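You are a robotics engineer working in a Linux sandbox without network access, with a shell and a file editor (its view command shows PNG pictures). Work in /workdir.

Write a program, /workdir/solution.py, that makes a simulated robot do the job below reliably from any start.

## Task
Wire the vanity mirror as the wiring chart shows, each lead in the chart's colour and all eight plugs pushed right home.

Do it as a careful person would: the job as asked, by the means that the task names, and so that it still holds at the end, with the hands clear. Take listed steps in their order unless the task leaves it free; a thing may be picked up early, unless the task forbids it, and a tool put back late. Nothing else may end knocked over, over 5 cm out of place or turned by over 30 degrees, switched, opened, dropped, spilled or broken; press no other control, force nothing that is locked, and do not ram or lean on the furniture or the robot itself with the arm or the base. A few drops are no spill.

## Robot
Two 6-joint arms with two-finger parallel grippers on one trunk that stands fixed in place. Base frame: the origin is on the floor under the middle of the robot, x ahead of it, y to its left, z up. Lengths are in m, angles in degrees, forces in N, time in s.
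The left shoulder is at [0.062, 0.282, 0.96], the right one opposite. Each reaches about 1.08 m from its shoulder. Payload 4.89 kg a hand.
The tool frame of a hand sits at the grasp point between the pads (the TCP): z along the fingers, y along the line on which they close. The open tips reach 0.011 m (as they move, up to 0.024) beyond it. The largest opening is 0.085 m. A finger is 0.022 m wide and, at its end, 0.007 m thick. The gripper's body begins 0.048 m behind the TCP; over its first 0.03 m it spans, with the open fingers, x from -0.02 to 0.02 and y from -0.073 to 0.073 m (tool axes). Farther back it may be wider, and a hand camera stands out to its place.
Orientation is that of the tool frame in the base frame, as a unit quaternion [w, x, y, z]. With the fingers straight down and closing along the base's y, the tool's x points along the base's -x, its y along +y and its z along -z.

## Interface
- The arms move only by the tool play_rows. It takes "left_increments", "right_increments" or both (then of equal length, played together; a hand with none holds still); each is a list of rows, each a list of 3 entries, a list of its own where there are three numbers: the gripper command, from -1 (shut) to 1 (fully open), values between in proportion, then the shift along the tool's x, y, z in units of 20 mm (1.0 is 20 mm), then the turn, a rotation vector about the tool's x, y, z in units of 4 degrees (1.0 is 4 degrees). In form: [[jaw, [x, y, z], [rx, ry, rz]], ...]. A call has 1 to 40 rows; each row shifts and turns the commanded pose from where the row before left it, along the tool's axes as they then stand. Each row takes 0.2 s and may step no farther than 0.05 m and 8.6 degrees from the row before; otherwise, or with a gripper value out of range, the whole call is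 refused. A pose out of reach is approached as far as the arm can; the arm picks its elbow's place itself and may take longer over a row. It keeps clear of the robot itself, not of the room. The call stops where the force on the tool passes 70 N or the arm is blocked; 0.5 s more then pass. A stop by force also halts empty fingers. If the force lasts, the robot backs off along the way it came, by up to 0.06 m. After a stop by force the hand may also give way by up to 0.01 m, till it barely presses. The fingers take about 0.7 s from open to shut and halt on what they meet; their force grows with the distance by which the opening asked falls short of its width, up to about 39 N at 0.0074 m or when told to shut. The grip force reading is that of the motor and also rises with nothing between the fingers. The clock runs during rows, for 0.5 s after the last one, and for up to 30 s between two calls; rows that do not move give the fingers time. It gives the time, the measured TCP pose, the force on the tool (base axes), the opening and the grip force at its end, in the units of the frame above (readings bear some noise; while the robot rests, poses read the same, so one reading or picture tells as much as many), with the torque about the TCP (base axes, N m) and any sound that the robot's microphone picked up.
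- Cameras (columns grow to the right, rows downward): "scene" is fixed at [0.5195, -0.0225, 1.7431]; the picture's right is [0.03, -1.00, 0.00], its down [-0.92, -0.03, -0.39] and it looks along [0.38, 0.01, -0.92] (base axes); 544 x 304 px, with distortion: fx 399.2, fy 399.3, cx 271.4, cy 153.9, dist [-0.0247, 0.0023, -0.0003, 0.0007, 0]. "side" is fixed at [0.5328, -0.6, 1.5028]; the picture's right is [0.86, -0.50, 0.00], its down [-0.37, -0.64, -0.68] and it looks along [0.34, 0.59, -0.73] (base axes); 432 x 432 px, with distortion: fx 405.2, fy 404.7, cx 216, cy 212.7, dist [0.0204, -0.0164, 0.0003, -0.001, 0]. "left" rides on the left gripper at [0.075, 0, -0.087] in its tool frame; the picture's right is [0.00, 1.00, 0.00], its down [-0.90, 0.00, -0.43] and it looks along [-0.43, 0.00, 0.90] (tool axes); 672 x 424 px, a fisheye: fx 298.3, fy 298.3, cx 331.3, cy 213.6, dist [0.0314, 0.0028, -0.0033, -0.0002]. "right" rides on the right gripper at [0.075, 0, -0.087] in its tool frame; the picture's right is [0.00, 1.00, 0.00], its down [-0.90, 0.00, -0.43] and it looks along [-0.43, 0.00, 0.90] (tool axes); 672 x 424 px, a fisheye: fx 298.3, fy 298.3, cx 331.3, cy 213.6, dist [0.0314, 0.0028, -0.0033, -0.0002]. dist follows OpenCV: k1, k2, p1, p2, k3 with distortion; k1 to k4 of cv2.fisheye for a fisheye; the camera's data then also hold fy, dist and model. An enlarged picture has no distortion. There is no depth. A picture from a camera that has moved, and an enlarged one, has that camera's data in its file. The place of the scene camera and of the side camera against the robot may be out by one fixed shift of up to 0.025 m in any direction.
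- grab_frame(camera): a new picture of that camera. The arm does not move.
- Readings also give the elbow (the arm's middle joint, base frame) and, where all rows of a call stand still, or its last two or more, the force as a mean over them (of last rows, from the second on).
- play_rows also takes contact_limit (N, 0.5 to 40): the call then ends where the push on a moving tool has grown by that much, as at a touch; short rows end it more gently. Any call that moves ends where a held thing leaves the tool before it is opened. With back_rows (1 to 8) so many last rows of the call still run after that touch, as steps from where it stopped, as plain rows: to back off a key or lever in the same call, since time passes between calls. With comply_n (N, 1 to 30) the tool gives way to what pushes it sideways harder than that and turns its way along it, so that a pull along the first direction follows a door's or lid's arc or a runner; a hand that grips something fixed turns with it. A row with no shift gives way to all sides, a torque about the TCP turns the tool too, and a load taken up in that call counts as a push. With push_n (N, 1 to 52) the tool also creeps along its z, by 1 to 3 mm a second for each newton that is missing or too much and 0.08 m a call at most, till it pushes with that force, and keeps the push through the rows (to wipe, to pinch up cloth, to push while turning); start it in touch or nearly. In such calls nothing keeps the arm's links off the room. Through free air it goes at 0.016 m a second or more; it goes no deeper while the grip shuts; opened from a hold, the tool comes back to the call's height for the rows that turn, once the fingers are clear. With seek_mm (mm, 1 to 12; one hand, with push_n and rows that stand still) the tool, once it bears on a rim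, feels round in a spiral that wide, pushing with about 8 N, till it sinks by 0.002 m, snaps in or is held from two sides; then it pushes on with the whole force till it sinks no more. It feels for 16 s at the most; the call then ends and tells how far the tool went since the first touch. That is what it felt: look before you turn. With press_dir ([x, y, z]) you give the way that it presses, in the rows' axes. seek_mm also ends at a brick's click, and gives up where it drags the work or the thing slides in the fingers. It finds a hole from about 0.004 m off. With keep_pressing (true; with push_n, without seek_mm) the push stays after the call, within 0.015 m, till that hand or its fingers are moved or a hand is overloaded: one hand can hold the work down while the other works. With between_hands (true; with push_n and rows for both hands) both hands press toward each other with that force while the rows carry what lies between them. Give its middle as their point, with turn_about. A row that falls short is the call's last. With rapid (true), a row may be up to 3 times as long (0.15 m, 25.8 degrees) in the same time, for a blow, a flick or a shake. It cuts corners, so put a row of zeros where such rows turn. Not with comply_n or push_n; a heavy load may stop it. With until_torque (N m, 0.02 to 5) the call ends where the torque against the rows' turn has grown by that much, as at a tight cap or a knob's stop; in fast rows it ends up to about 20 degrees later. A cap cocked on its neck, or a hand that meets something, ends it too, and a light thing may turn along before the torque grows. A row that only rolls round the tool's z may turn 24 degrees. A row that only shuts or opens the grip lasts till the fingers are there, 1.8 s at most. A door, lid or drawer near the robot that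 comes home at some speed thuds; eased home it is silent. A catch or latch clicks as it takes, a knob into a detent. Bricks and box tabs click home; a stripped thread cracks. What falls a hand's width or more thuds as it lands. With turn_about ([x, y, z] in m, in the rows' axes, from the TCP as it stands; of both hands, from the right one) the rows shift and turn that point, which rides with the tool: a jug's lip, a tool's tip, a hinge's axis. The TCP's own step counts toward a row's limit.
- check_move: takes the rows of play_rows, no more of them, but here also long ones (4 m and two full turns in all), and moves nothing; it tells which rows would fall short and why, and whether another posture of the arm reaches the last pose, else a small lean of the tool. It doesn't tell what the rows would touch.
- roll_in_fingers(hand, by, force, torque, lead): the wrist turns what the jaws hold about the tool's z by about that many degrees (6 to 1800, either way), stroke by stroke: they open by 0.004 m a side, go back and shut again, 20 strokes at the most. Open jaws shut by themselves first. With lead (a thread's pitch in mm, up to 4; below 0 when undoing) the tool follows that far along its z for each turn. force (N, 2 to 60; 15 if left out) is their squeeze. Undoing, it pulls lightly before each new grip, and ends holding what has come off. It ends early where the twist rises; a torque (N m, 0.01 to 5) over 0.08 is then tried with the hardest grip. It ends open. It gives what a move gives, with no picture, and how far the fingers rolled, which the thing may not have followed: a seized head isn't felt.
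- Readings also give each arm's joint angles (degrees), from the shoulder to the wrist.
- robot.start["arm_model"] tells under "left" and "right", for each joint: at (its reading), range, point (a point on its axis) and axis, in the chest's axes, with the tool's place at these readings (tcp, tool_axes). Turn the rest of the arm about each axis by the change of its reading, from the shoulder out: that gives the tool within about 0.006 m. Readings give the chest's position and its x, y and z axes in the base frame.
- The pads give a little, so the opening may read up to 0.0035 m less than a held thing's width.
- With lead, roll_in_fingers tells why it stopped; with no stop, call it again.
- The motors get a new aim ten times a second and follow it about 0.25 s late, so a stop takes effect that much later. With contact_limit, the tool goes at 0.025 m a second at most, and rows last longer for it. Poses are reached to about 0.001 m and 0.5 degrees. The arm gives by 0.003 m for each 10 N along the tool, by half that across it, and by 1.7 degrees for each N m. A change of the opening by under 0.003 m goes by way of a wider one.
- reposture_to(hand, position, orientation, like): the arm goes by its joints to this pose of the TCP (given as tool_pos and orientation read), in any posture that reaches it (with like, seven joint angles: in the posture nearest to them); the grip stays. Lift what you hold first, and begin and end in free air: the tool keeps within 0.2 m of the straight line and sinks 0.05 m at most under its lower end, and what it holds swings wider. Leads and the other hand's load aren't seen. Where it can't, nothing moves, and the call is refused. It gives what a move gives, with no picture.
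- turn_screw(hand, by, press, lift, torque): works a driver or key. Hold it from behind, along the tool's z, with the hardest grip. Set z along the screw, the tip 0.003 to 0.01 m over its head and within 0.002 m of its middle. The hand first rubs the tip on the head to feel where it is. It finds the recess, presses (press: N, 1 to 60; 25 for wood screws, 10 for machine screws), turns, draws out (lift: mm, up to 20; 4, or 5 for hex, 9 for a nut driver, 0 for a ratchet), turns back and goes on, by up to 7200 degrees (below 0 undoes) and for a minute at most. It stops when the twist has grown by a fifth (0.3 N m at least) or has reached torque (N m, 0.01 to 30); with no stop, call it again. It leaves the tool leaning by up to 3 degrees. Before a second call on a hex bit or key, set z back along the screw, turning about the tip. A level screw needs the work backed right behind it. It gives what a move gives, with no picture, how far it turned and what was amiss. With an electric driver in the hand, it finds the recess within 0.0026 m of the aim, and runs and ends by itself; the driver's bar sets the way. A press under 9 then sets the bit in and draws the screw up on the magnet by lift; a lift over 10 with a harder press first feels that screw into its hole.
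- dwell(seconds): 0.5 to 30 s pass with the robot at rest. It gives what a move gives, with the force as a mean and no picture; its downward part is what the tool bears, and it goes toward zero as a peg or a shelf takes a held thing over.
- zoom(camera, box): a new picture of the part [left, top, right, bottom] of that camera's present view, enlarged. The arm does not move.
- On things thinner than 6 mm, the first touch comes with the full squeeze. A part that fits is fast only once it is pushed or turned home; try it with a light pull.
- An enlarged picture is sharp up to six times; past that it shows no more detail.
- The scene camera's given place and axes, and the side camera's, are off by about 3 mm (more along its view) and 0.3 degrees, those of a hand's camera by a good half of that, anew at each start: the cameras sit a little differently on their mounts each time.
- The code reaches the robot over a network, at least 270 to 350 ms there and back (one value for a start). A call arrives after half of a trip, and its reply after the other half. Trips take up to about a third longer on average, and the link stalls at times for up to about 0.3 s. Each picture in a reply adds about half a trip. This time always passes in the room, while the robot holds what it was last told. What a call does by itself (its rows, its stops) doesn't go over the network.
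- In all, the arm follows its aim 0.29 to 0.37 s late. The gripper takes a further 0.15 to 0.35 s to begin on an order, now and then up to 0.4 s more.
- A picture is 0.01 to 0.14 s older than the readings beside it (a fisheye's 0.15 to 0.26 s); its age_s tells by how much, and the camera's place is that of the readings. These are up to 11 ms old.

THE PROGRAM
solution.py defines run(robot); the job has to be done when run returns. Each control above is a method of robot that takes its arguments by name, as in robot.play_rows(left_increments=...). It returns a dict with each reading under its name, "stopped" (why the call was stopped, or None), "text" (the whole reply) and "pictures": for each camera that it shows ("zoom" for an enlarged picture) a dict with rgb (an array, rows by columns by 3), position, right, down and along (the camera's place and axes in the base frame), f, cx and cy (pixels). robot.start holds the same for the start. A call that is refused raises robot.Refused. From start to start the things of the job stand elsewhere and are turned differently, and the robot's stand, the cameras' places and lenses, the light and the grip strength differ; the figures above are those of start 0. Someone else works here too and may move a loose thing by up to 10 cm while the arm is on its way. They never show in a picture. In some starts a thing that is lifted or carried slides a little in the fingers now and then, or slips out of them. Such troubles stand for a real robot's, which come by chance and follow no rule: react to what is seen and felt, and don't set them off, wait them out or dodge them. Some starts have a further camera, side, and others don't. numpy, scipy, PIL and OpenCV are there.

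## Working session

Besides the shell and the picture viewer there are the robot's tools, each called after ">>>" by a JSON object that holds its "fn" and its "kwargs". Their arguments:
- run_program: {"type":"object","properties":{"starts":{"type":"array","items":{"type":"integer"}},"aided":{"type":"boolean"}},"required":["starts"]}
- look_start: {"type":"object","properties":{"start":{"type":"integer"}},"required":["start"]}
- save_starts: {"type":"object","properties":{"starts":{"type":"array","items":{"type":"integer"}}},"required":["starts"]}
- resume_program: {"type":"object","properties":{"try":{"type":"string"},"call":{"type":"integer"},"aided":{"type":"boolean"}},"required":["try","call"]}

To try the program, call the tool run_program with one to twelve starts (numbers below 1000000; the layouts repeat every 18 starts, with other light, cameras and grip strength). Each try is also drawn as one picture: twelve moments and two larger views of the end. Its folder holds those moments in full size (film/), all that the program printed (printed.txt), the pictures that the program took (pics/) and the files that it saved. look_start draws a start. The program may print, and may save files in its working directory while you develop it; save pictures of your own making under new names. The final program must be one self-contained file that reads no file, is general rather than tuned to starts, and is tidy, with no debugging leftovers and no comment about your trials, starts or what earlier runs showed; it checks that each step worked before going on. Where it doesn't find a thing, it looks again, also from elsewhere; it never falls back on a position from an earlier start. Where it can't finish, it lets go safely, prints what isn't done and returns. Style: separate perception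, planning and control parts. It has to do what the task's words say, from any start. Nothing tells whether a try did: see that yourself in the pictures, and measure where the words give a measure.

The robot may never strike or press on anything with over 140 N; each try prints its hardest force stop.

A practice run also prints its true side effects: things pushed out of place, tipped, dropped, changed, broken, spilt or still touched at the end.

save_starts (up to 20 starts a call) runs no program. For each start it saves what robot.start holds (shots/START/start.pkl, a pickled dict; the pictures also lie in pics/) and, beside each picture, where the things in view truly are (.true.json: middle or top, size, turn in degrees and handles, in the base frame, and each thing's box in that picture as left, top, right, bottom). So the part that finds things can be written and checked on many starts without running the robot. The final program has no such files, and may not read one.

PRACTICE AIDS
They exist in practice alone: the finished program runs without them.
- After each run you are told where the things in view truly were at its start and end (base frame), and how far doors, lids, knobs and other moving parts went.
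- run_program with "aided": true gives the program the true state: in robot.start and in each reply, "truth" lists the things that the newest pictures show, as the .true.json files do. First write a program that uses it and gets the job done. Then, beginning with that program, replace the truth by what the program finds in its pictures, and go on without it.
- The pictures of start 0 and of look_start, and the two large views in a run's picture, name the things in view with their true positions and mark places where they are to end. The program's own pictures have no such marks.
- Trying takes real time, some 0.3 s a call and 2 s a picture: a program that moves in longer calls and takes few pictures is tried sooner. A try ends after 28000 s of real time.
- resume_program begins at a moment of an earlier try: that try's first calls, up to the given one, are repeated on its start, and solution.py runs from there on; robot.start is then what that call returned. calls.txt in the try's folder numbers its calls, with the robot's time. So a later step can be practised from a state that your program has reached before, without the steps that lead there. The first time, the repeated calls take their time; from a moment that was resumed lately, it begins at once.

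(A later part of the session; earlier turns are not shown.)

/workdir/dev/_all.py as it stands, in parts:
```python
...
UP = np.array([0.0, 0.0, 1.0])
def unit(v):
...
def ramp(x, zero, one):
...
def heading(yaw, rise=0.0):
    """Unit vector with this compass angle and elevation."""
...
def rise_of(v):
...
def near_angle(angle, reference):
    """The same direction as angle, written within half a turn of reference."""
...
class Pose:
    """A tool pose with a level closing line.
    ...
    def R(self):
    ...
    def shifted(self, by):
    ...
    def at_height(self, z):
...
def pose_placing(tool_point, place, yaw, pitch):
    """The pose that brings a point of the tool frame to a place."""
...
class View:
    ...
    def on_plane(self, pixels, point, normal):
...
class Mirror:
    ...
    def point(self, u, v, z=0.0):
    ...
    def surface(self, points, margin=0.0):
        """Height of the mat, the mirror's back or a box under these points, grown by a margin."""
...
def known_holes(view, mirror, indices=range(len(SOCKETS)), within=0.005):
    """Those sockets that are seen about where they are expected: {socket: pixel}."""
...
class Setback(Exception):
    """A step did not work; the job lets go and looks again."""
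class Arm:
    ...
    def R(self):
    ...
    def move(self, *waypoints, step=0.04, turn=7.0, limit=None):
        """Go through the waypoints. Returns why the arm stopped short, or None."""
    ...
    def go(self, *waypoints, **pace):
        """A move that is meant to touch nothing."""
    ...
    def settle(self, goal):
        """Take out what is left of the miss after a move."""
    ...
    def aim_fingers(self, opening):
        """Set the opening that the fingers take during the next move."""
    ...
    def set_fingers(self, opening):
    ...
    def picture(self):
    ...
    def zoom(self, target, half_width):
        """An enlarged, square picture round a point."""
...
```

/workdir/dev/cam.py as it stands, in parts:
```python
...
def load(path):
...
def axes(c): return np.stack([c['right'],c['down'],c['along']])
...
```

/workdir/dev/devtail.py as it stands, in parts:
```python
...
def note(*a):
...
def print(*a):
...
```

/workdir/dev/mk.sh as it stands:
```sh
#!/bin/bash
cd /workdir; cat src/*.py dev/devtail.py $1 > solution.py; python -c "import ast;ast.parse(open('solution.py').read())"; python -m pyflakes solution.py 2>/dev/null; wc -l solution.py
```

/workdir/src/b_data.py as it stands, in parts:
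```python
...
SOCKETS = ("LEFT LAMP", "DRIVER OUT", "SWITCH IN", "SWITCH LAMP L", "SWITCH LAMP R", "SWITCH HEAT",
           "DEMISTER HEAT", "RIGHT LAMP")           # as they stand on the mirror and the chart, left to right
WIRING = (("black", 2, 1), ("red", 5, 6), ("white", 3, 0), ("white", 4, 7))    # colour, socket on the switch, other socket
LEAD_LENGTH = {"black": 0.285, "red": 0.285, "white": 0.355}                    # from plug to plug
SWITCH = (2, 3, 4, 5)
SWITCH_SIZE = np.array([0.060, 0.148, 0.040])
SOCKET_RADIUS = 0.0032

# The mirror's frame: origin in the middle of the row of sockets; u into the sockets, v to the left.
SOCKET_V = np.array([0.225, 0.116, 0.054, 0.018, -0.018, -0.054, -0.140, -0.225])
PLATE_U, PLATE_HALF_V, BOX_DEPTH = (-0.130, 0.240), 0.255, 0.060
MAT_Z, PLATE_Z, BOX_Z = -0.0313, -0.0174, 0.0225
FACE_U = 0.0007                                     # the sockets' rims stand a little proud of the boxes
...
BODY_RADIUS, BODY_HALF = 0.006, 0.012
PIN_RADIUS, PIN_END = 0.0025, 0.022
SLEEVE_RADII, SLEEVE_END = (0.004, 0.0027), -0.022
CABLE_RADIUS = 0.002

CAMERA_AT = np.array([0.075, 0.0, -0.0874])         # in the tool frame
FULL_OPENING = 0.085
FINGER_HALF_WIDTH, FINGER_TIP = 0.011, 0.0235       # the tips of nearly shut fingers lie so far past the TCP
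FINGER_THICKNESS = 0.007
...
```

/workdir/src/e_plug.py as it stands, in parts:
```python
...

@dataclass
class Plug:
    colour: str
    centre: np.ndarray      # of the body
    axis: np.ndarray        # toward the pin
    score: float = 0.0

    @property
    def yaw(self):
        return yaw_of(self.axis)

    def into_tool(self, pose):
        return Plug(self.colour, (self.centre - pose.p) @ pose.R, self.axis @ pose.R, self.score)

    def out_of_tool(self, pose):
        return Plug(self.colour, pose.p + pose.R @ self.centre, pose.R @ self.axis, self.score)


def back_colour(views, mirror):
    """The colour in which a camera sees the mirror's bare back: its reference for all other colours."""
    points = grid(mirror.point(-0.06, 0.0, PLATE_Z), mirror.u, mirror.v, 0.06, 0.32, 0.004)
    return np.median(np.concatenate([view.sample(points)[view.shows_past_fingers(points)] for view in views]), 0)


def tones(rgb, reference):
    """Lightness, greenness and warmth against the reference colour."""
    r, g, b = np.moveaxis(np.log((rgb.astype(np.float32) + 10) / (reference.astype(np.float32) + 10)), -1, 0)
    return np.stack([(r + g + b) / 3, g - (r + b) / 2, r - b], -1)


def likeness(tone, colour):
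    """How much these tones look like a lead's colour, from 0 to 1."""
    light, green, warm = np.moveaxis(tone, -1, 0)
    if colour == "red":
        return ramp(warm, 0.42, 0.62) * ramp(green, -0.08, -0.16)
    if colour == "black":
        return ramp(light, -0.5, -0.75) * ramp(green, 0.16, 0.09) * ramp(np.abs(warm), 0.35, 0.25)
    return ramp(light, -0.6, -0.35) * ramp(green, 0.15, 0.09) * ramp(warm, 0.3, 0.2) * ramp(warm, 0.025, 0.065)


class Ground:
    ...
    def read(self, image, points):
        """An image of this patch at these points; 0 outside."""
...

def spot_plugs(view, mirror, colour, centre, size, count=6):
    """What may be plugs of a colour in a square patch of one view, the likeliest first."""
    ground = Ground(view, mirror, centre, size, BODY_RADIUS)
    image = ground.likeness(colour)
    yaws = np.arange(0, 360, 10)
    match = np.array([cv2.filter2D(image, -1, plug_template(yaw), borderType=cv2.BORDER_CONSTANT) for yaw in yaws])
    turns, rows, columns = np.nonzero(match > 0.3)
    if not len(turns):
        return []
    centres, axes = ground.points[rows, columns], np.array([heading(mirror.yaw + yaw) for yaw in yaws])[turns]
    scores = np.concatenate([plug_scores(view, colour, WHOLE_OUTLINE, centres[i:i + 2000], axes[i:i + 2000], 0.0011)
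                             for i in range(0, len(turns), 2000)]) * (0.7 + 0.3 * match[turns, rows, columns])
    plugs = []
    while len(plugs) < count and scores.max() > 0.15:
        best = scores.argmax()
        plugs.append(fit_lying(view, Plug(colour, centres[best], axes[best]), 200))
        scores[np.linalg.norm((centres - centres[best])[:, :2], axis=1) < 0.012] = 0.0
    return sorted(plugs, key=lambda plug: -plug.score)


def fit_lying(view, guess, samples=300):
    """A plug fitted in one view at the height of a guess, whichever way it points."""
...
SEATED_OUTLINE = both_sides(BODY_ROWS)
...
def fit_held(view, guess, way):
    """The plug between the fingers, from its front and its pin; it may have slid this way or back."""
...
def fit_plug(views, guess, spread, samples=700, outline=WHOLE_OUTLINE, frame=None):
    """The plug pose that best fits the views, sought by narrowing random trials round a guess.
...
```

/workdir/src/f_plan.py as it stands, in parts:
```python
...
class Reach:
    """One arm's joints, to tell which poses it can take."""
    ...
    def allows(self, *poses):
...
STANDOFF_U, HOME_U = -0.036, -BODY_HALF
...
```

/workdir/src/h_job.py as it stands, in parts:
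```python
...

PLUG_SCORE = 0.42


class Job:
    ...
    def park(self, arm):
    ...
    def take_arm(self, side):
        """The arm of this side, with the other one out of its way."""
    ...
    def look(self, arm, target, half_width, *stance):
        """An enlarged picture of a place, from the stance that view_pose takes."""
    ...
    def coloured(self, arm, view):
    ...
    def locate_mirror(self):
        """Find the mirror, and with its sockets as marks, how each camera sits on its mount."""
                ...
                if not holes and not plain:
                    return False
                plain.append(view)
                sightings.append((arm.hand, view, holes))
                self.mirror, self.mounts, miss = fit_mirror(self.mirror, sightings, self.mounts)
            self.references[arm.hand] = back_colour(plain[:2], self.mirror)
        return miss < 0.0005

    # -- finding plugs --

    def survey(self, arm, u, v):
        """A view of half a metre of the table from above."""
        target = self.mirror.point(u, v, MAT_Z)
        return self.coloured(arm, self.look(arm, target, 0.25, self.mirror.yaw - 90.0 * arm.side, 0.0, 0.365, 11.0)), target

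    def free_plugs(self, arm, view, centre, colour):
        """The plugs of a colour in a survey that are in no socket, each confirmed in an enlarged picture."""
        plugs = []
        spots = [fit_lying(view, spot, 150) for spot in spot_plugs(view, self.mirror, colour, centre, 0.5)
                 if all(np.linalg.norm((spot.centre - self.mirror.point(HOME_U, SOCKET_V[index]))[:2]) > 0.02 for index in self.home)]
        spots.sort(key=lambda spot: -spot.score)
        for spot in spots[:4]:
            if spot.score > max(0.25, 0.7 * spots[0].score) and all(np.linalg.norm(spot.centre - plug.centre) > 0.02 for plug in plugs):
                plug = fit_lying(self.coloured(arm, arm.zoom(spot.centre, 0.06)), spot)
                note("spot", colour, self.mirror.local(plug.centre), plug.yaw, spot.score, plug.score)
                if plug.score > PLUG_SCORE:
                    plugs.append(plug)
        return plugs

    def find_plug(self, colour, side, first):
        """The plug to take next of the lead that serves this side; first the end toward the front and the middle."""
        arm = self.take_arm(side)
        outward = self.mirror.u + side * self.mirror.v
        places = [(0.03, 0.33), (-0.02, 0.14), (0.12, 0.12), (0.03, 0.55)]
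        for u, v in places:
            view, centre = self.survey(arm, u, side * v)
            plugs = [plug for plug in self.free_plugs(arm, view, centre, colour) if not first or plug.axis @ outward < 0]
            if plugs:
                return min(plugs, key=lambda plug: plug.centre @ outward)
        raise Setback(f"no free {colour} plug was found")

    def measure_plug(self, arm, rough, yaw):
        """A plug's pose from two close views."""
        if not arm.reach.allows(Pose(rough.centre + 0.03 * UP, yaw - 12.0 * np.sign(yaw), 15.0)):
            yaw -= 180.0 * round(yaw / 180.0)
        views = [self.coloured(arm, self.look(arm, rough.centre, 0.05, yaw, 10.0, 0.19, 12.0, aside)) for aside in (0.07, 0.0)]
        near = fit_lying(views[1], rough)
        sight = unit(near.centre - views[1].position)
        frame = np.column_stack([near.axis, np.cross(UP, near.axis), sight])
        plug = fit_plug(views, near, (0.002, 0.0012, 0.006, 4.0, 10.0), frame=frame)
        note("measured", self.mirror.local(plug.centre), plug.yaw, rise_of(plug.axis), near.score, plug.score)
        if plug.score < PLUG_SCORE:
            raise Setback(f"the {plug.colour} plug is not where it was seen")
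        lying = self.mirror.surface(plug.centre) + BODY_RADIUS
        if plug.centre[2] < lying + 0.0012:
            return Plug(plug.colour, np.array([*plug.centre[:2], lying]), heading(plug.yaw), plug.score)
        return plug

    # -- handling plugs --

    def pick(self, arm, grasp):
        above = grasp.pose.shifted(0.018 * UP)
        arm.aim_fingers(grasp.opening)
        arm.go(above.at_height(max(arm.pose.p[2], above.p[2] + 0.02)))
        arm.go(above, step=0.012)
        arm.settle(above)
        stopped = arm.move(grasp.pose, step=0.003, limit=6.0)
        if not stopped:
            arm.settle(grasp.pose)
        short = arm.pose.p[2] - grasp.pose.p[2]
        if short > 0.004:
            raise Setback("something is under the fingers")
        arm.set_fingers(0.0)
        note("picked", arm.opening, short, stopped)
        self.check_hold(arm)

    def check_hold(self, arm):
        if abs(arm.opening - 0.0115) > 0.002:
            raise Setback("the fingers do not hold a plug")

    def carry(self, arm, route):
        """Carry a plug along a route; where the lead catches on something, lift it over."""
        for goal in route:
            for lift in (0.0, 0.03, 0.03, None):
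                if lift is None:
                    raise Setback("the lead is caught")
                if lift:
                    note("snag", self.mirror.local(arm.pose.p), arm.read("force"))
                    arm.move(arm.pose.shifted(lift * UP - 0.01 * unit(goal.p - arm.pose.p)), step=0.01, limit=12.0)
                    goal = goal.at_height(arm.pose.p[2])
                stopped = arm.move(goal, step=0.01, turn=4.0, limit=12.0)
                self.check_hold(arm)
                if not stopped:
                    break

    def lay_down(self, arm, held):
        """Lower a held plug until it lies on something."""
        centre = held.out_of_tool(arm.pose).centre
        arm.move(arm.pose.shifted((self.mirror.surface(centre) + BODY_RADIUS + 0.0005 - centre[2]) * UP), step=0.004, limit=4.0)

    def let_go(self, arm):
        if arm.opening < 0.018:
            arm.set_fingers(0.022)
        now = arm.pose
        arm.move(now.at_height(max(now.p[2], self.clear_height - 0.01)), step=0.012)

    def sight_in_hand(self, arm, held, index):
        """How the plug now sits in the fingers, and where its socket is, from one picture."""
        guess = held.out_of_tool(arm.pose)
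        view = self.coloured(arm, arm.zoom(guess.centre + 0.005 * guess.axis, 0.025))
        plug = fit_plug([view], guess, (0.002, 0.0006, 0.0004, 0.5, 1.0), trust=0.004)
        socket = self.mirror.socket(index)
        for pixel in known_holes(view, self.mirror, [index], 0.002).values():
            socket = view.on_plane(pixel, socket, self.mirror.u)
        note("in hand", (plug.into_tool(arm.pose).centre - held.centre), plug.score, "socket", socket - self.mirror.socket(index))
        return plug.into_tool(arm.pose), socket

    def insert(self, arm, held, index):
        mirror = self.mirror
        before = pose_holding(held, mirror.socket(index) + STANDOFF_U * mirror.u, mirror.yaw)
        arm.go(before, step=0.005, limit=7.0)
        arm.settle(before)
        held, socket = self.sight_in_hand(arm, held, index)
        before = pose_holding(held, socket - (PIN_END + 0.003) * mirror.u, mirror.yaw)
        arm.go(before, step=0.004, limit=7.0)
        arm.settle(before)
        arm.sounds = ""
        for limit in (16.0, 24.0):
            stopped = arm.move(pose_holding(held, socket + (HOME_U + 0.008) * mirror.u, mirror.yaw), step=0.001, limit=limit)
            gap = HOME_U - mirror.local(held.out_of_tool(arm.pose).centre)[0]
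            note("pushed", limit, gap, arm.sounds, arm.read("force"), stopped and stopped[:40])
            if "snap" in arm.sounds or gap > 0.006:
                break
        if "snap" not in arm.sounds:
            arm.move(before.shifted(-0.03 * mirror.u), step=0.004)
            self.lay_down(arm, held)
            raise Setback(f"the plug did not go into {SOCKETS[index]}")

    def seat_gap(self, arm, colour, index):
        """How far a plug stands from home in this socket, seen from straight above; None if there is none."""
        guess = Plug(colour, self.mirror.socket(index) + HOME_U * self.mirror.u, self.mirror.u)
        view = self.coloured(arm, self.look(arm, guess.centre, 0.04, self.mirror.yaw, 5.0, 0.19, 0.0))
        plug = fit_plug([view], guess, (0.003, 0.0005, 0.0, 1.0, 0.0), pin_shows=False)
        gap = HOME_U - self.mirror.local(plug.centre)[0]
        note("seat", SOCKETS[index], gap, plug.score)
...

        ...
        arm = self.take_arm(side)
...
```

```bash
cd /workdir/dev; python - <<'E'
p='../src/b_data.py'; s=open(p).read()
a=s.index('WIRING ='); b=s.index('SWITCH = (')
s=s[:a]+s[b:]
s=s.replace('''# The mirror's frame''','''

@dataclass(frozen=True)
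class Lead:
    colour: str
    inner: int          # its socket on the switch
    outer: int          # its other socket
    length: float       # from plug to plug

    @property
    def side(self):
        return 1 if self.outer < self.inner else -1


WIRING = (Lead("black", 2, 1, 0.28), Lead("red", 5, 6, 0.28), Lead("white", 3, 0, 0.35), Lead("white", 4, 7, 0.35))

# The mirror's frame''').replace("SOCKET_RADIUS = 0.0032\n\n\n\n","SOCKET_RADIUS = 0.0032\n\n\n")
s=s.replace("CABLE_RADIUS = 0.002\n","CABLE_RADIUS = 0.002\nHOME_U = FACE_U - BODY_HALF\n")
open(p,'w').write(s)

p='../src/e_plug.py'; s=open(p).read()
s=s.replace('''    return np.stack([(r + g + b) / 3, g - (r + b) / 2, r - b], -1)
''','''    burnt = (ramp(rgb.max(-1), 246.0, 253.0) * (rgb.min(-1) > 200)).astype(np.float32)
    return np.stack([(r + g + b) / 3, g - (r + b) / 2, r - b + burnt * (WHITE_WARMTH - (r - b))], -1)
''').replace('''def tones(rgb, reference):
    """Lightness, greenness and warmth against the reference colour."""''','''WHITE_WARMTH = 0.1


def tones(rgb, reference):
    """Lightness, greenness and warmth against the reference colour. What is overexposed counts as white."""''')
s=s.replace('''        plugs.append(fit_lying(view, Plug(colour, centres[best], axes[best]), 200))
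        scores[np.linalg.norm((centres - centres[best])[:, :2], axis=1) < 0.012] = 0.0
    return sorted(plugs, key=lambda plug: -plug.score)
''','''        plugs.append(fit_lying(view, Plug(colour, centres[best], axes[best]), 200))
        scores[np.linalg.norm((centres - centres[best])[:, :2], axis=1) < 0.012] = 0.0
    plugs.sort(key=lambda plug: -plug.score)
    return [plug for i, plug in enumerate(plugs) if not any(plug.overlaps(better) for better in plugs[:i])]
''').replace("size, count=6):","size, count=8):")
s=s.replace('''    def into_tool(self, pose):''','''    def overlaps(self, other):
        """Whether the two are too near, seen from above, to be different plugs."""
        offset = (self.centre - other.centre) * [1.0, 1.0, 0.0]
        return abs(offset @ other.axis) < 0.03 and np.linalg.norm(np.cross(offset, other.axis)) < 0.01

    def into_tool(self, pose):''')
open(p,'w').write(s)

p='../src/f_plan.py'; s=open(p).read()
a=s.index('@dataclass\nclass Grasp')
s=s[:a]+'''@dataclass
class Grasp:
    pose: Pose
    opening: float      # on the way down
    plug: Plug

    def held(self, pose=None):
        """The plug in the tool frame, once fingers closing at this pose have squared it up."""
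        plug = self.plug.into_tool(pose or self.pose)
        return Plug(plug.colour, plug.centre * [1.0, 0.0, 1.0], unit(plug.axis * [1.0, 0.0, 1.0]))


TIP_CLEARANCE = 0.001
CARRY_Z, LANE_U, STANDOFF_U = 0.04, -0.095, -0.036


def grasp_pose(plug, yaw, pitch, reverse=False):
    """The pose that has a plug deep in the pads, with its front standing clear of them."""
    c, s = np.cos(np.radians(pitch)), np.sin(np.radians(pitch))
    ahead = FINGER_HALF_WIDTH * c + FINGER_TIP * s - (0.013 if reverse else 0.009)
    below = FINGER_HALF_WIDTH * s + FINGER_TIP * c + TIP_CLEARANCE - BODY_RADIUS
    centre = np.array([ahead, 0.0, -below]) @ Pose(np.zeros(3), 0.0, pitch).R
    return pose_placing(centre, plug.centre, yaw, pitch + rise_of(plug.axis) * (-1 if reverse else 1))


def pose_holding(held, centre, yaw):
    """The pose, with this yaw, that has a held plug level at this place."""
    axis = Pose(np.zeros(3), 0.0, 0.0).R @ held.axis
    return pose_placing(held.centre, centre, yaw, -rise_of(axis * np.sign(axis[0])))


def finger_points(pose, opening):
    """Points under the fingertips and on their way as they close, and on the fingers' backs higher up."""
    rungs = [(y, FINGER_TIP) for y in np.linspace(BODY_RADIUS, opening / 2 + FINGER_THICKNESS, 5)]
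    rungs += [(opening / 2 + 0.014, FINGER_TIP - 0.012), (opening / 2 + 0.024, FINGER_TIP - 0.034)]
    points = [(x, way * y, z) for x in np.linspace(-1, 1, 5) * FINGER_HALF_WIDTH for way in (1, -1) for y, z in rungs]
    return pose.p + np.array(points) @ pose.R.T


class Planner:
    """Grasps and routes for one arm and one lead, given the sockets that already hold a plug."""

    def __init__(self, reach, mirror, lead, home):
        self.reach, self.mirror, self.lead, self.home = reach, mirror, lead, home

    def lift_needed(self, points):
        """How far these points must rise to be clear of the mirror and the plugs in it."""
        height, local = self.mirror.surface(points, 0.001), self.mirror.local(points)
        for index in self.home:
            beside = (np.abs(local[:, 1] - SOCKET_V[index]) < BODY_RADIUS + 0.001) & (np.abs(local[:, 0] + 0.02) < 0.02)
            height[beside] = self.mirror.origin[2] + BODY_RADIUS
        return max(0.0, (height + 0.0008 - points[:, 2]).max())

    def grasps(self, plug, yaw, reverse=False):
        """Grasps within reach, the best first. yaw is the tool's when it is square to the plug."""
        for pitch, askew in itertools.product((6.0, 15.0, 25.0), (0.0, 4.0, -4.0, 8.0, -8.0, 12.0, -12.0)):
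            pose = grasp_pose(plug, yaw + askew, pitch, reverse)
            for opening in np.array([0.021, 0.017]) + 0.0004 * abs(askew):
                lift = self.lift_needed(finger_points(pose, opening))
                if lift < 0.003:
                    if self.reach.allows(pose, pose.shifted(0.07 * UP)):
                        yield Grasp(pose.shifted(lift * UP), opening, plug)
                    break

    def natural_yaw(self, plug, index):
        """A plug's heading, counted so that turning it toward its socket leaves no loop in the cable."""
        return near_angle(plug.yaw, self.mirror.yaw + self.lead.side * (-110.0 if index == self.lead.inner else 70.0))

    def carrying(self, grasp, u, v, yaw, z=CARRY_Z):
        return pose_holding(grasp.held(), self.mirror.point(u, v, z), yaw)

    def lift_off(self, grasp):
        """Straight up, and then out from beside or behind the boxes."""
        u, v, z = self.mirror.local(grasp.plug.centre)
        return [self.carrying(grasp, ahead, v, grasp.pose.yaw, max(CARRY_Z, z + 0.01)) for ahead in (u, min(u, LANE_U / 2))]

    def connection(self, plug, index):
        """A grasp and a route to above the socket's front, or None.

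        A lead's first plug comes in along a lane in front of the boxes. With a short lead it goes
        on past its socket, which draws the other plug up onto the mirror, clear of the other lead.
        """
        side, mirror = self.lead.side, self.mirror
        inward = mirror.yaw - 90.0 * side
        for grasp in self.grasps(plug, self.natural_yaw(plug, index)):
            lane = []
            if index == self.lead.inner and self.lead.outer not in self.home:
                if side * mirror.local(plug.centre)[1] > PLATE_HALF_V:
                    lane.append(self.carrying(grasp, LANE_U, side * PLATE_HALF_V, inward))
                farthest = 0.17 - self.lead.length if self.lead.length < 0.3 else 0.06
                turns = (self.carrying(grasp, LANE_U, side * v, inward, CARRY_Z + 0.02) for v in np.arange(farthest, 0.1, 0.02))
                lane += itertools.islice(filter(self.reach.allows, turns), 1)
            route = [*self.lift_off(grasp), *lane, self.carrying(grasp, STANDOFF_U, SOCKET_V[index], mirror.yaw)]
            if self.reach.allows(*route, pose_holding(grasp.held(), mirror.socket(index), mirror.yaw)):
                return grasp, route
        return None

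    def relaying(self, plug, index):
        """A grasp, either way round, and a route to where the plug will be easy to take; or None."""
        side = self.lead.side
        turn = self.mirror.yaw + side * (-75.0 if index == self.lead.inner else 45.0) - self.natural_yaw(plug, index)
        spot = 0.0 if self.lead.outer in self.home else 0.19 * side
        for share, reverse, laps in itertools.product((1.0, 0.7, 0.4), (False, True), (0, 1, -1)):
            yaw = near_angle(plug.yaw + 180.0 * reverse, 0.0) + 360.0 * laps
            if max(abs(yaw), abs(yaw + share * turn)) < 220.0:
                for grasp in self.grasps(plug, yaw, reverse):
                    route = [*self.lift_off(grasp), self.carrying(grasp, -0.06, spot, grasp.pose.yaw + share * turn)]
                    if self.reach.allows(*route):
                        return grasp, route
        return None


'''
open(p,'w').write(s)

p='../src/h_job.py'; s=open(p).read()
a=s.index('    # -- finding plugs --')
s=s[:a]+'''    # -- finding plugs --

    def survey(self, arm, u, v, size):
        """A square of the table from above, and its middle."""
        target = self.mirror.point(u, v, MAT_Z)
        yaw = self.mirror.yaw - 90.0 * arm.side
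        return self.coloured(arm, self.look(arm, target, size / 2, yaw, 0.0, 0.1 + 0.53 * size, 11.0)), target

    def free_plugs(self, arm, colour, u, v, size):
        """The plugs of a colour in a square that are in no socket, each confirmed in an enlarged picture."""
        view, centre = self.survey(arm, u, v, size)
        seated = [self.seated_plug(colour, index) for index in self.home]
        spots = [spot for spot in spot_plugs(view, self.mirror, colour, centre, size) if not any(map(spot.overlaps, seated))]
        plugs = []
        for spot in spots[:4]:
            if spot.score > max(0.25, 0.6 * spots[0].score):
                plug = fit_lying(self.coloured(arm, arm.zoom(spot.centre, 0.06)), spot)
                note("spot", colour, self.mirror.local(plug.centre), plug.yaw, spot.score, plug.score)
                if plug.score > PLUG_SCORE and not any(map(plug.overlaps, plugs + seated)):
                    plugs.append(plug)
        return sorted(plugs, key=lambda plug: -plug.score)

    def find_ends(self, lead):
        """The lead's free plugs, each with the socket that it should go to, in the order to try."""
        arm = self.take_arm(lead.side)
        empty = [index for index in (lead.inner, lead.outer) if index not in self.home]
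        outward = self.mirror.u + lead.side * self.mirror.v
        plugs = []
        for u, v, size in SEARCH_SQUARES:
            for plug in self.free_plugs(arm, lead.colour, u, lead.side * v, size):
                if lead.side * self.mirror.local(plug.centre)[1] > -0.15 and not any(map(plug.overlaps, plugs)):
                    plugs.append(plug)
            plugs = sorted(plugs, key=lambda plug: -plug.score)[:len(empty)]
            if len(plugs) == len(empty):
                return list(zip(sorted(plugs, key=lambda plug: plug.centre @ outward), empty))
            if plugs and plugs[0].axis @ outward < -0.5:
                return [(plugs[0], lead.inner)]
        if not plugs:
            raise Setback(f"no free {lead.colour} plug was found")
        return [(plugs[0], lead.inner if plugs[0].axis @ outward < 0 else lead.outer)]

    def measure_plug(self, arm, rough, yaw):
        """A plug's pose from two close views."""
        if not arm.reach.allows(Pose(rough.centre + 0.03 * UP, yaw - 12.0 * np.sign(yaw), 15.0)):
            yaw -= 180.0 * round(yaw / 180.0)
        views = [self.coloured(arm, self.look(arm, rough.centre, 0.05, yaw, 10.0, 0.19, 12.0, aside)) for aside in (0.07, 0.0)]
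        near = max(spot_plugs(views[1], self.mirror, rough.colour, rough.centre, 0.07, 3) + [fit_lying(views[1], rough)],
                   key=lambda plug: plug.score - 3.0 * np.linalg.norm(plug.centre - rough.centre))
        frame = np.column_stack([near.axis, np.cross(UP, near.axis), unit(near.centre - views[1].position)])
        plug = fit_plug(views, near, (0.002, 0.0012, 0.008, 4.0, 10.0), frame=frame)
        note("measured", self.mirror.local(plug.centre), plug.yaw, rise_of(plug.axis), near.score, plug.score)
        if plug.score < PLUG_SCORE:
            raise Setback(f"the {plug.colour} plug is not where it was seen")
        lying = self.mirror.surface(plug.centre) + BODY_RADIUS
        if abs(plug.centre[2] - lying) < 0.0014:
            return Plug(plug.colour, np.array([*plug.centre[:2], lying]), heading(plug.yaw), plug.score)
        return plug

    def seated_plug(self, colour, index, gap=0.0):
        return Plug(colour, self.mirror.socket(index) + (HOME_U - gap) * self.mirror.u, self.mirror.u)

    def seat_gap(self, arm, colour, index):
        """How far a plug stands from home in this socket, seen from straight above; None if there is none in it."""
        guess = self.seated_plug(colour, index, 0.002)
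        view = self.coloured(arm, self.look(arm, guess.centre, 0.04, self.mirror.yaw, 5.0, 0.19, -3.0))
        plug = fit_plug([view], guess, (0.003, 0.0005, 0.0, 1.0, 0.0), outline=SEATED_OUTLINE)
        u, v, _ = self.mirror.local(plug.centre)
        note("seat", SOCKETS[index], HOME_U - u, v - SOCKET_V[index], plug.score)
        return HOME_U - u if plug.score > SEATED_SCORE and abs(HOME_U - u) < 0.008 and abs(v - SOCKET_V[index]) < 0.002 else None

    # -- handling plugs --

    def pick(self, arm, grasp):
        """Take hold of a plug; returns how it sits in the tool."""
        above = grasp.pose.shifted(0.018 * UP)
        arm.aim_fingers(grasp.opening)
        arm.go(above.at_height(max(arm.pose.p[2], above.p[2] + 0.02)))
        arm.go(above.shifted(0.02 * UP), step=0.02)
        arm.go(above, step=0.005, limit=8.0)
        arm.settle(above)
        if not arm.move(grasp.pose, step=0.003, limit=6.0):
            arm.settle(grasp.pose)
        short = arm.pose.p[2] - grasp.pose.p[2]
        if short > 0.004:
            raise Setback("something is under the fingers")
        held = grasp.held(arm.pose)
        arm.set_fingers(0.0)
        note("picked", arm.opening, short, arm.read("grasp_force"))
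        self.check_hold(arm)
        return held

    def check_hold(self, arm):
        if abs(arm.opening - 0.0115) > 0.002:
            raise Setback("the fingers do not hold a plug")

    def carry(self, arm, route):
        """Carry a plug along a route; where its lead catches on something, lift it over."""
        for goal in route:
            for lifts in itertools.count():
                stopped = arm.move(goal, step=0.01, turn=4.0, limit=7.0)
                self.check_hold(arm)
                if not stopped:
                    break
                note("snag", self.mirror.local(arm.pose.p), arm.read("force"), stopped[:60])
                if lifts == 3:
                    raise Setback("the lead is caught")
                arm.move(arm.pose.shifted(0.025 * UP - 0.01 * unit(goal.p - arm.pose.p)), step=0.01, limit=10.0)
                goal = goal.at_height(max(goal.p[2], arm.pose.p[2]))

    def put_down(self, arm):
        """Lower what the fingers hold until they touch something, and let go."""
        if arm.jaw == -1.0 and arm.opening > 0.002:
            tips = finger_points(arm.pose, arm.opening)
            drop = (tips[:, 2] - self.mirror.surface(tips)).min() - TIP_CLEARANCE
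            arm.move(arm.pose.shifted(-max(drop, 0.0) * UP), step=0.004, limit=4.0)
        self.let_go(arm)

    def let_go(self, arm):
        if arm.jaw == -1.0:
            arm.set_fingers(max(0.022, arm.opening + 0.008))
        if arm.pose.p[2] < self.clear_height:
            arm.move(arm.pose.at_height(self.clear_height), step=0.012)

    def sight_in_hand(self, arm, held, touching=False):
        """How the plug now sits in the fingers, and the picture that tells.

        One picture cannot tell a plug that has slid down from one that has slid back,
        unless the pin touches the box.
        """
        guess = held.out_of_tool(arm.pose)
        view = self.coloured(arm, arm.zoom(guess.centre + 0.012 * guess.axis, 0.025))
        sight = unit(guess.centre + 0.015 * guess.axis - view.position)
        plug = fit_held(view, guess, unit(guess.axis - (guess.axis @ sight) * sight))
        if touching:
            depth = self.mirror.local(plug.centre + PIN_END * plug.axis)[0] - FACE_U
            plug.centre = plug.centre - sight * depth / (sight @ self.mirror.u)
        note("in hand", (plug.centre - guess.centre), plug.score, touching)
        if plug.score < HELD_SCORE:
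            raise Setback("the plug does not sit right in the fingers")
        return plug.into_tool(arm.pose), view

    def push(self, arm, held, socket):
        """Push a plug along its socket's axis until it is home or bears; whether it went in."""
        goal = pose_holding(held, socket + (HOME_U + 0.009) * self.mirror.u, self.mirror.yaw)
        arm.sounds = ""
        for limit in (15.0, 22.0):
            arm.move(goal, step=0.001, limit=limit)
            gap = HOME_U - self.mirror.local(held.out_of_tool(arm.pose).centre)[0]
            note("pushed", limit, gap, arm.sounds, arm.opening)
            if "snap" in arm.sounds or gap > 0.003:
                break
        return "snap" in arm.sounds or gap < 0.001

    def insert(self, arm, held, index):
        """Line a held plug up with its socket by sight, and push it in."""
        mirror, socket = self.mirror, self.mirror.socket(index)
        standoff = pose_holding(held, socket + STANDOFF_U * mirror.u, mirror.yaw)
        arm.go(standoff, step=0.005, limit=7.0)
        self.check_hold(arm)
        arm.settle(standoff)
        try:
            held, view = self.sight_in_hand(arm, held)
            for pixel in known_holes(view, mirror, [index], 0.002).values():
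                socket = view.on_plane(pixel, socket, mirror.u)
            note("socket", socket - mirror.socket(index))
            for _ in range(3):
                before = pose_holding(held, socket - (PIN_END + 0.003) * mirror.u, mirror.yaw)
                arm.go(before, step=0.004, limit=15.0)
                arm.settle(before)
                if self.push(arm, held, socket):
                    return
                self.check_hold(arm)
                held, _ = self.sight_in_hand(arm, held, touching=True)
                arm.move(arm.pose.shifted(-0.004 * mirror.u), step=0.002)
            raise Setback(f"the plug did not go into {SOCKETS[index]}")
        except Setback:
            arm.move(standoff.shifted(-0.03 * mirror.u), step=0.004, limit=20.0)
            raise

    def review(self, lead, indices):
        """Look at these sockets of a lead, press home a plug that stands proud, and note which are done."""
        arm = self.take_arm(lead.side)
        for index in indices:
            self.home.discard(index)
            gap = self.seat_gap(arm, lead.colour, index)
            if gap is not None and gap > HOME_GAP:
                plug = self.seated_plug(lead.colour, index, gap)
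                held = self.pick(arm, Grasp(grasp_pose(plug, self.mirror.yaw, 6.0).shifted(-0.002 * self.mirror.u), 0.021, plug))
                self.push(arm, held, self.mirror.socket(index))
                self.let_go(arm)
                gap = self.seat_gap(arm, lead.colour, index)
            if gap is not None and gap <= HOME_GAP:
                self.home.add(index)

    def connect(self, lead, plug, index):
        """Bring a plug into its socket, laying it down on the way if need be; False if there is no way to take it."""
        arm = self.take_arm(lead.side)
        planner = Planner(arm.reach, self.mirror, lead, self.home)
        for _ in range(3):
            plug = self.measure_plug(arm, plug, planner.natural_yaw(plug, index))
            direct = planner.connection(plug, index)
            plan = direct or planner.relaying(plug, index)
            if plan is None:
                return False
            grasp, route = plan
            note("plan", "direct" if direct else "relay", SOCKETS[index], grasp.pose.yaw, grasp.pose.pitch, grasp.opening)
            held = self.pick(arm, grasp)
            self.carry(arm, route)
            if direct:
                self.insert(arm, held, index)
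                self.let_go(arm)
                self.review(lead, [index])
                if index not in self.home:
                    raise Setback(f"the plug is not home in {SOCKETS[index]}")
                return True
            u, v, _ = self.mirror.local(held.out_of_tool(arm.pose).centre)
            self.put_down(arm)
            plugs = self.free_plugs(arm, lead.colour, u, v, 0.2)
            if not plugs:
                raise Setback(f"the {lead.colour} plug is not where it was laid")
            plug = min(plugs, key=lambda plug: np.linalg.norm(plug.centre - self.mirror.point(u, v)))
        return False

    def wire_lead(self, lead):
        sockets, setbacks, unsure = (lead.inner, lead.outer), 0, False
        while setbacks < SETBACKS_PER_LEAD and (unsure or not self.home.issuperset(sockets)):
            try:
                if unsure:
                    self.review(lead, sockets)
                    unsure = False
                elif not any(self.connect(lead, plug, index) for plug, index in self.find_ends(lead)):
                    raise Setback(f"the {lead.colour} plug cannot be taken where it lies")
            except Setback as setback:
                print(f"{SOCKETS[lead.inner]} to {SOCKETS[lead.outer]}: {setback}")
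                self.put_down(self.working)
                setbacks, unsure = setbacks + 1, True

    def wire(self):
        self.locate_mirror()
        for _ in range(2):
            for lead in WIRING:
                self.wire_lead(lead)
            for lead in sorted(WIRING, key=lambda lead: lead.side):
                self.review(lead, (lead.inner, lead.outer))
            if len(self.home) == len(SOCKETS):
                break
        self.survey(self.working, -0.02, 0.03, 0.6)


def run(robot):
    job = Job(robot)
    job.wire()
    for arm in job.arms.values():
        job.park(arm)
    missing = [name for index, name in enumerate(SOCKETS) if index not in job.home]
    print("Not plugged in: " + ", ".join(missing) if missing else "All eight plugs are home.")
'''
s=s.replace("PLUG_SCORE = 0.42\n","""PLUG_SCORE, SEATED_SCORE, HELD_SCORE = 0.42, 0.35, 0.35
HOME_GAP = 0.0013
SETBACKS_PER_LEAD = 5
SEARCH_SQUARES = ((0.03, 0.31, 0.5), (-0.02, 0.10, 0.5), (-0.06, 0.20, 0.24), (0.15, 0.15, 0.5), (0.03, 0.55, 0.5),
                  (-0.06, 0.04, 0.24))      # u, v toward the lead's side, size
""")
open(p,'w').write(s)
E
./mk.sh; cat > t4.py <<'E'
from lib import *
s=pickle.load(open('../shots/1/start.pkl','rb')); m=Mirror(np.array([0.762,-0.029,0.7745]),0.0); R=Reach(s,'left')
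for c,yaw,home,i in (((-0.1,0.34,-0.0253),180,set(),2),((-0.1,0.34,-0.0253),150,set(),2),((-0.1,0.19,-0.0114),80,{2},1),((-0.05,0.19,-0.0114),-80,set(),2)):
    p=Plug('black',m.point(*c),heading(yaw)); t=time.time(); P=Planner(R,m,WIRING[0],home)
    for f in (P.connection(p,i),P.relaying(p,i)):
        print(f and (f[0].opening,[(m.local(f[0].held().out_of_tool(r).centre),r.yaw,round(r.pitch,1)) for r in f[1]]))
E
python t4.py
```

```text
1259 solution.py
(np.float64(0.025800000000000003), [(array([-0.1 ,  0.34,  0.04]), -168.0, 6.0), (array([-0.1 ,  0.34,  0.04]), -168.0, 6.0), (array([-0.095,  0.255,  0.04 ]), -90.0, 6.0), (array([-0.095, -0.11 ,  0.06 ]), -90.0, 6.0), (array([-0.036,  0.054,  0.04 ]), 0.0, 6.0)])
(np.float64(0.025800000000000003), [(array([-0.1 ,  0.34,  0.04]), -168.0, 6.0), (array([-0.1 ,  0.34,  0.04]), -168.0, 6.0), (array([-0.06,  0.19,  0.04]), -63.0, 6.0)])
None
(np.float64(0.021), [(array([-0.1 ,  0.34,  0.04]), -30.0, 6.0), (array([-0.1 ,  0.34,  0.04]), -30.0, 6.0), (array([-0.06,  0.19,  0.04]), 105.0, 6.0)])
(np.float64(0.021), [(array([-0.1 ,  0.19,  0.04]), 80.0, 6.0), (array([-0.1 ,  0.19,  0.04]), 80.0, 6.0), (array([-0.036,  0.116,  0.04 ]), 0.0, 6.0)])
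(np.float64(0.021), [(array([-0.1 ,  0.19,  0.04]), 80.0, 6.0), (array([-0.1 ,  0.19,  0.04]), 80.0, 6.0), (array([-0.06,  0.19,  0.04]), 45.0, 6.0)])
(np.float64(0.021), [(array([-0.05,  0.19,  0.04]), -80.0, 6.0), (array([-0.05,  0.19,  0.04]), -80.0, 6.0), (array([-0.095, -0.11 ,  0.06 ]), -90.0, 6.0), (array([-0.036,  0.054,  0.04 ]), 0.0, 6.0)])
(np.float64(0.021), [(array([-0.05,  0.19,  0.04]), -80.0, 6.0), (array([-0.05,  0.19,  0.04]), -80.0, 6.0), (array([-0.06,  0.19,  0.04]), -75.0, 6.0)])
```

```bash
cd /workdir && ls && ls src dev && wc -l src/*.py && cat src/a_head.py src/b_data.py src/c_geom.py
```

```text
dev
pics
runs
shots
solution.py
src
start0
dev:
_all.py
base.py
cal.pkl
cam.py
devtail.py
e1.py
e2.py
e3.py
e4.py
e5.py
e6.py
e7.py
lib.py
m0.png
m1.png
mk.sh
mont.py
mont2.py
show.py
t1.py
t10.py
t2.py
t2d.py
t3.py
t4.py
t5.py
t6.py
t7.py
t8.py
t9.py
v.py

src:
a_head.py
b_data.py
c_geom.py
d_mirror.py
e_plug.py
f_plan.py
g_control.py
h_job.py
   15 src/a_head.py
   45 src/b_data.py
  142 src/c_geom.py
  161 src/d_mirror.py
  248 src/e_plug.py
  174 src/f_plan.py
   98 src/g_control.py
  341 src/h_job.py
 1224 total
"""Wire the vanity mirror: four leads, eight barrel plugs.

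Parts: data of the product and the hand, geometry, perception (pictures to poses),
planning (poses to grasps and routes), control (routes to motion), and the job.
Lengths are in m and angles in degrees.
"""
import copy
import itertools
from dataclasses import dataclass

import cv2
import numpy as np
from scipy import ndimage, optimize
from scipy.spatial.transform import Rotation

# ----------------------------------------------------------------------------
# Data of the product and of the hand
# ----------------------------------------------------------------------------

SOCKETS = ("LEFT LAMP", "DRIVER OUT", "SWITCH IN", "SWITCH LAMP L", "SWITCH LAMP R", "SWITCH HEAT",
           "DEMISTER HEAT", "RIGHT LAMP")           # as they stand on the mirror and the chart, left to right
SWITCH = (2, 3, 4, 5)
SWITCH_SIZE = np.array([0.060, 0.148, 0.040])
SOCKET_RADIUS = 0.0032


@dataclass(frozen=True)
class Lead:
    colour: str
    inner: int          # its socket on the switch
    outer: int          # its other socket
    length: float       # from plug to plug

    @property
    def side(self):
        return 1 if self.outer < self.inner else -1


WIRING = (Lead("black", 2, 1, 0.28), Lead("red", 5, 6, 0.28), Lead("white", 3, 0, 0.35), Lead("white", 4, 7, 0.35))

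# The mirror's frame: origin in the middle of the row of sockets; u into the sockets, v to the left.
SOCKET_V = np.array([0.225, 0.116, 0.054, 0.018, -0.018, -0.054, -0.140, -0.225])
PLATE_U, PLATE_HALF_V, BOX_DEPTH = (-0.130, 0.240), 0.255, 0.060
MAT_Z, PLATE_Z, BOX_Z = -0.0313, -0.0174, 0.0225
FACE_U = 0.0007                                     # the sockets' rims stand a little proud of the boxes

# A plug, along its axis from the middle of its body toward the pin.
BODY_RADIUS, BODY_HALF = 0.006, 0.012
PIN_RADIUS, PIN_END = 0.0025, 0.022
SLEEVE_RADII, SLEEVE_END = (0.004, 0.0027), -0.022
CABLE_RADIUS = 0.002
HOME_U = FACE_U - BODY_HALF

CAMERA_AT = np.array([0.075, 0.0, -0.0874])         # in the tool frame
FULL_OPENING = 0.085
FINGER_HALF_WIDTH, FINGER_TIP = 0.011, 0.0235       # the tips of nearly shut fingers lie so far past the TCP
FINGER_THICKNESS = 0.007
SIDE_OF = {"left": 1, "right": -1}


# ----------------------------------------------------------------------------
# Geometry
# ----------------------------------------------------------------------------

UP = np.array([0.0, 0.0, 1.0])


def unit(v):
    return v / np.linalg.norm(v, axis=-1, keepdims=True)


def ramp(x, zero, one):
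    return np.clip((x - zero) / (one - zero), 0.0, 1.0)


def heading(yaw, rise=0.0):
    """Unit vector with this compass angle and elevation."""
    y, r = np.radians([yaw, rise])
    return np.array([np.cos(y) * np.cos(r), np.sin(y) * np.cos(r), np.sin(r)])


def yaw_of(v):
    return float(np.degrees(np.arctan2(v[1], v[0])))


def rise_of(v):
    return float(np.degrees(np.arctan2(v[2], np.hypot(v[0], v[1]))))


def near_angle(angle, reference):
    """The same direction as angle, written within half a turn of reference."""
    return reference + (angle - reference + 180.0) % 360.0 - 180.0


@dataclass
class Pose:
    """A tool pose with a level closing line.

    At pitch 0 the fingers point down and the camera looks toward the heading yaw;
    a positive pitch swings the fingers that way. yaw counts on past half a turn.
    """
    p: np.ndarray
    yaw: float
    pitch: float

    @property
    def R(self):
        along = heading(self.yaw, self.pitch - 90.0)
        closing = heading(self.yaw + 90.0)
        return np.column_stack([np.cross(closing, along), closing, along])

    def shifted(self, by):
        return Pose(self.p + by, self.yaw, self.pitch)

    def at_height(self, z):
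        return Pose(np.array([self.p[0], self.p[1], z]), self.yaw, self.pitch)

    def toward(self, other, share):
        return Pose(self.p + share * (other.p - self.p), self.yaw + share * (other.yaw - self.yaw),
                    self.pitch + share * (other.pitch - self.pitch))


def pose_placing(tool_point, place, yaw, pitch):
    """The pose that brings a point of the tool frame to a place."""
    pose = Pose(np.zeros(3), yaw, pitch)
    return pose.shifted(place - pose.R @ tool_point)


class View:
    """A picture and the camera that took it. Rows of axes: right, down, along."""

    def __init__(self, picture):
        self.rgb = picture["rgb"]
        self.position = np.array(picture["position"], float)
        self.axes = np.array([picture[k] for k in ("right", "down", "along")], float)
        self.focal = np.array([picture["f"], picture.get("fy", picture["f"])], float)
        self.centre = np.array([picture["cx"], picture["cy"]], float)
        self.fisheye = np.array(picture["dist"], float) if picture.get("model") == "fisheye" else None

    def corrected(self, mount):
        """This view with its camera shifted and turned (radians) along its own axes."""
        view = copy.copy(self)
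        view.position = self.position + mount[:3] @ self.axes
        view.axes = Rotation.from_rotvec(mount[3:]).as_matrix().T @ self.axes
        return view

    def local(self, points):
        return (points - self.position) @ self.axes.T

    def pixels(self, local):
        if self.fisheye is None:
            return local[..., :2] / np.maximum(local[..., 2:], 1e-6) * self.focal + self.centre
        radius = np.maximum(np.hypot(local[..., 0], local[..., 1]), 1e-9)
        angle = np.arctan2(radius, local[..., 2])
        bent = angle * np.polyval([*self.fisheye[::-1], 1.0], angle ** 2)
        return local[..., :2] * (bent / radius)[..., None] * self.focal + self.centre

    def project(self, points):
        return self.pixels(self.local(points))

    def rays(self, pixels):
        flat = (np.asarray(pixels, float) - self.centre) / self.focal
        if self.fisheye is not None:
            flat = cv2.fisheye.undistortPoints(flat.reshape(1, -1, 2), np.eye(3), self.fisheye).reshape(flat.shape)
        return unit(np.concatenate([flat, np.ones(flat.shape[:-1] + (1,))], -1) @ self.axes)

    def on_plane(self, pixels, point, normal):
        rays = self.rays(pixels)
        return self.position + rays * (((point - self.position) @ normal) / (rays @ normal))[..., None]

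    def shows(self, points, margin=2.0):
        pixels = self.project(points)
        size = np.array(self.rgb.shape[1::-1])
        return np.all((pixels >= margin) & (pixels <= size - 1 - margin), -1) & (self.local(points)[..., 2] > 0)

    def shows_past_fingers(self, points):
        """Whether the points are in the picture and not behind the open gripper."""
        x, y, z = np.moveaxis(self.local(points), -1, 0)
        return self.shows(points) & ((y < 0.12 * z) | ((np.abs(x) < 0.28 * z) & (y < 0.55 * z)))

    def sample(self, points, image=None):
        """The picture (or an image of its size) at a grid of points."""
        pixels = self.project(points).astype(np.float32)
        return cv2.remap(self.rgb if image is None else image, pixels[..., 0], pixels[..., 1],
                         cv2.INTER_LINEAR, borderMode=cv2.BORDER_REPLICATE)


def grid(centre, across, down, width, height, step):
    """Points of a flat patch, as rows by columns by 3."""
    columns = np.arange(-width / 2, width / 2 + step / 2, step)
    rows = np.arange(-height / 2, height / 2 + step / 2, step)
    return centre + columns[None, :, None] * across + rows[:, None, None] * down


def triangulate(origins, rays):
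    """The point nearest to these rays, and its largest distance from one."""
    origins, rays = np.array(origins), np.array(rays)
    across = np.eye(3) - rays[:, :, None] * rays[:, None, :]
    point = np.linalg.solve(across.sum(0) + 1e-9 * np.eye(3), np.einsum("nij,nj->i", across, origins))
    return point, np.linalg.norm(np.cross(point - origins, rays), axis=1).max()
```

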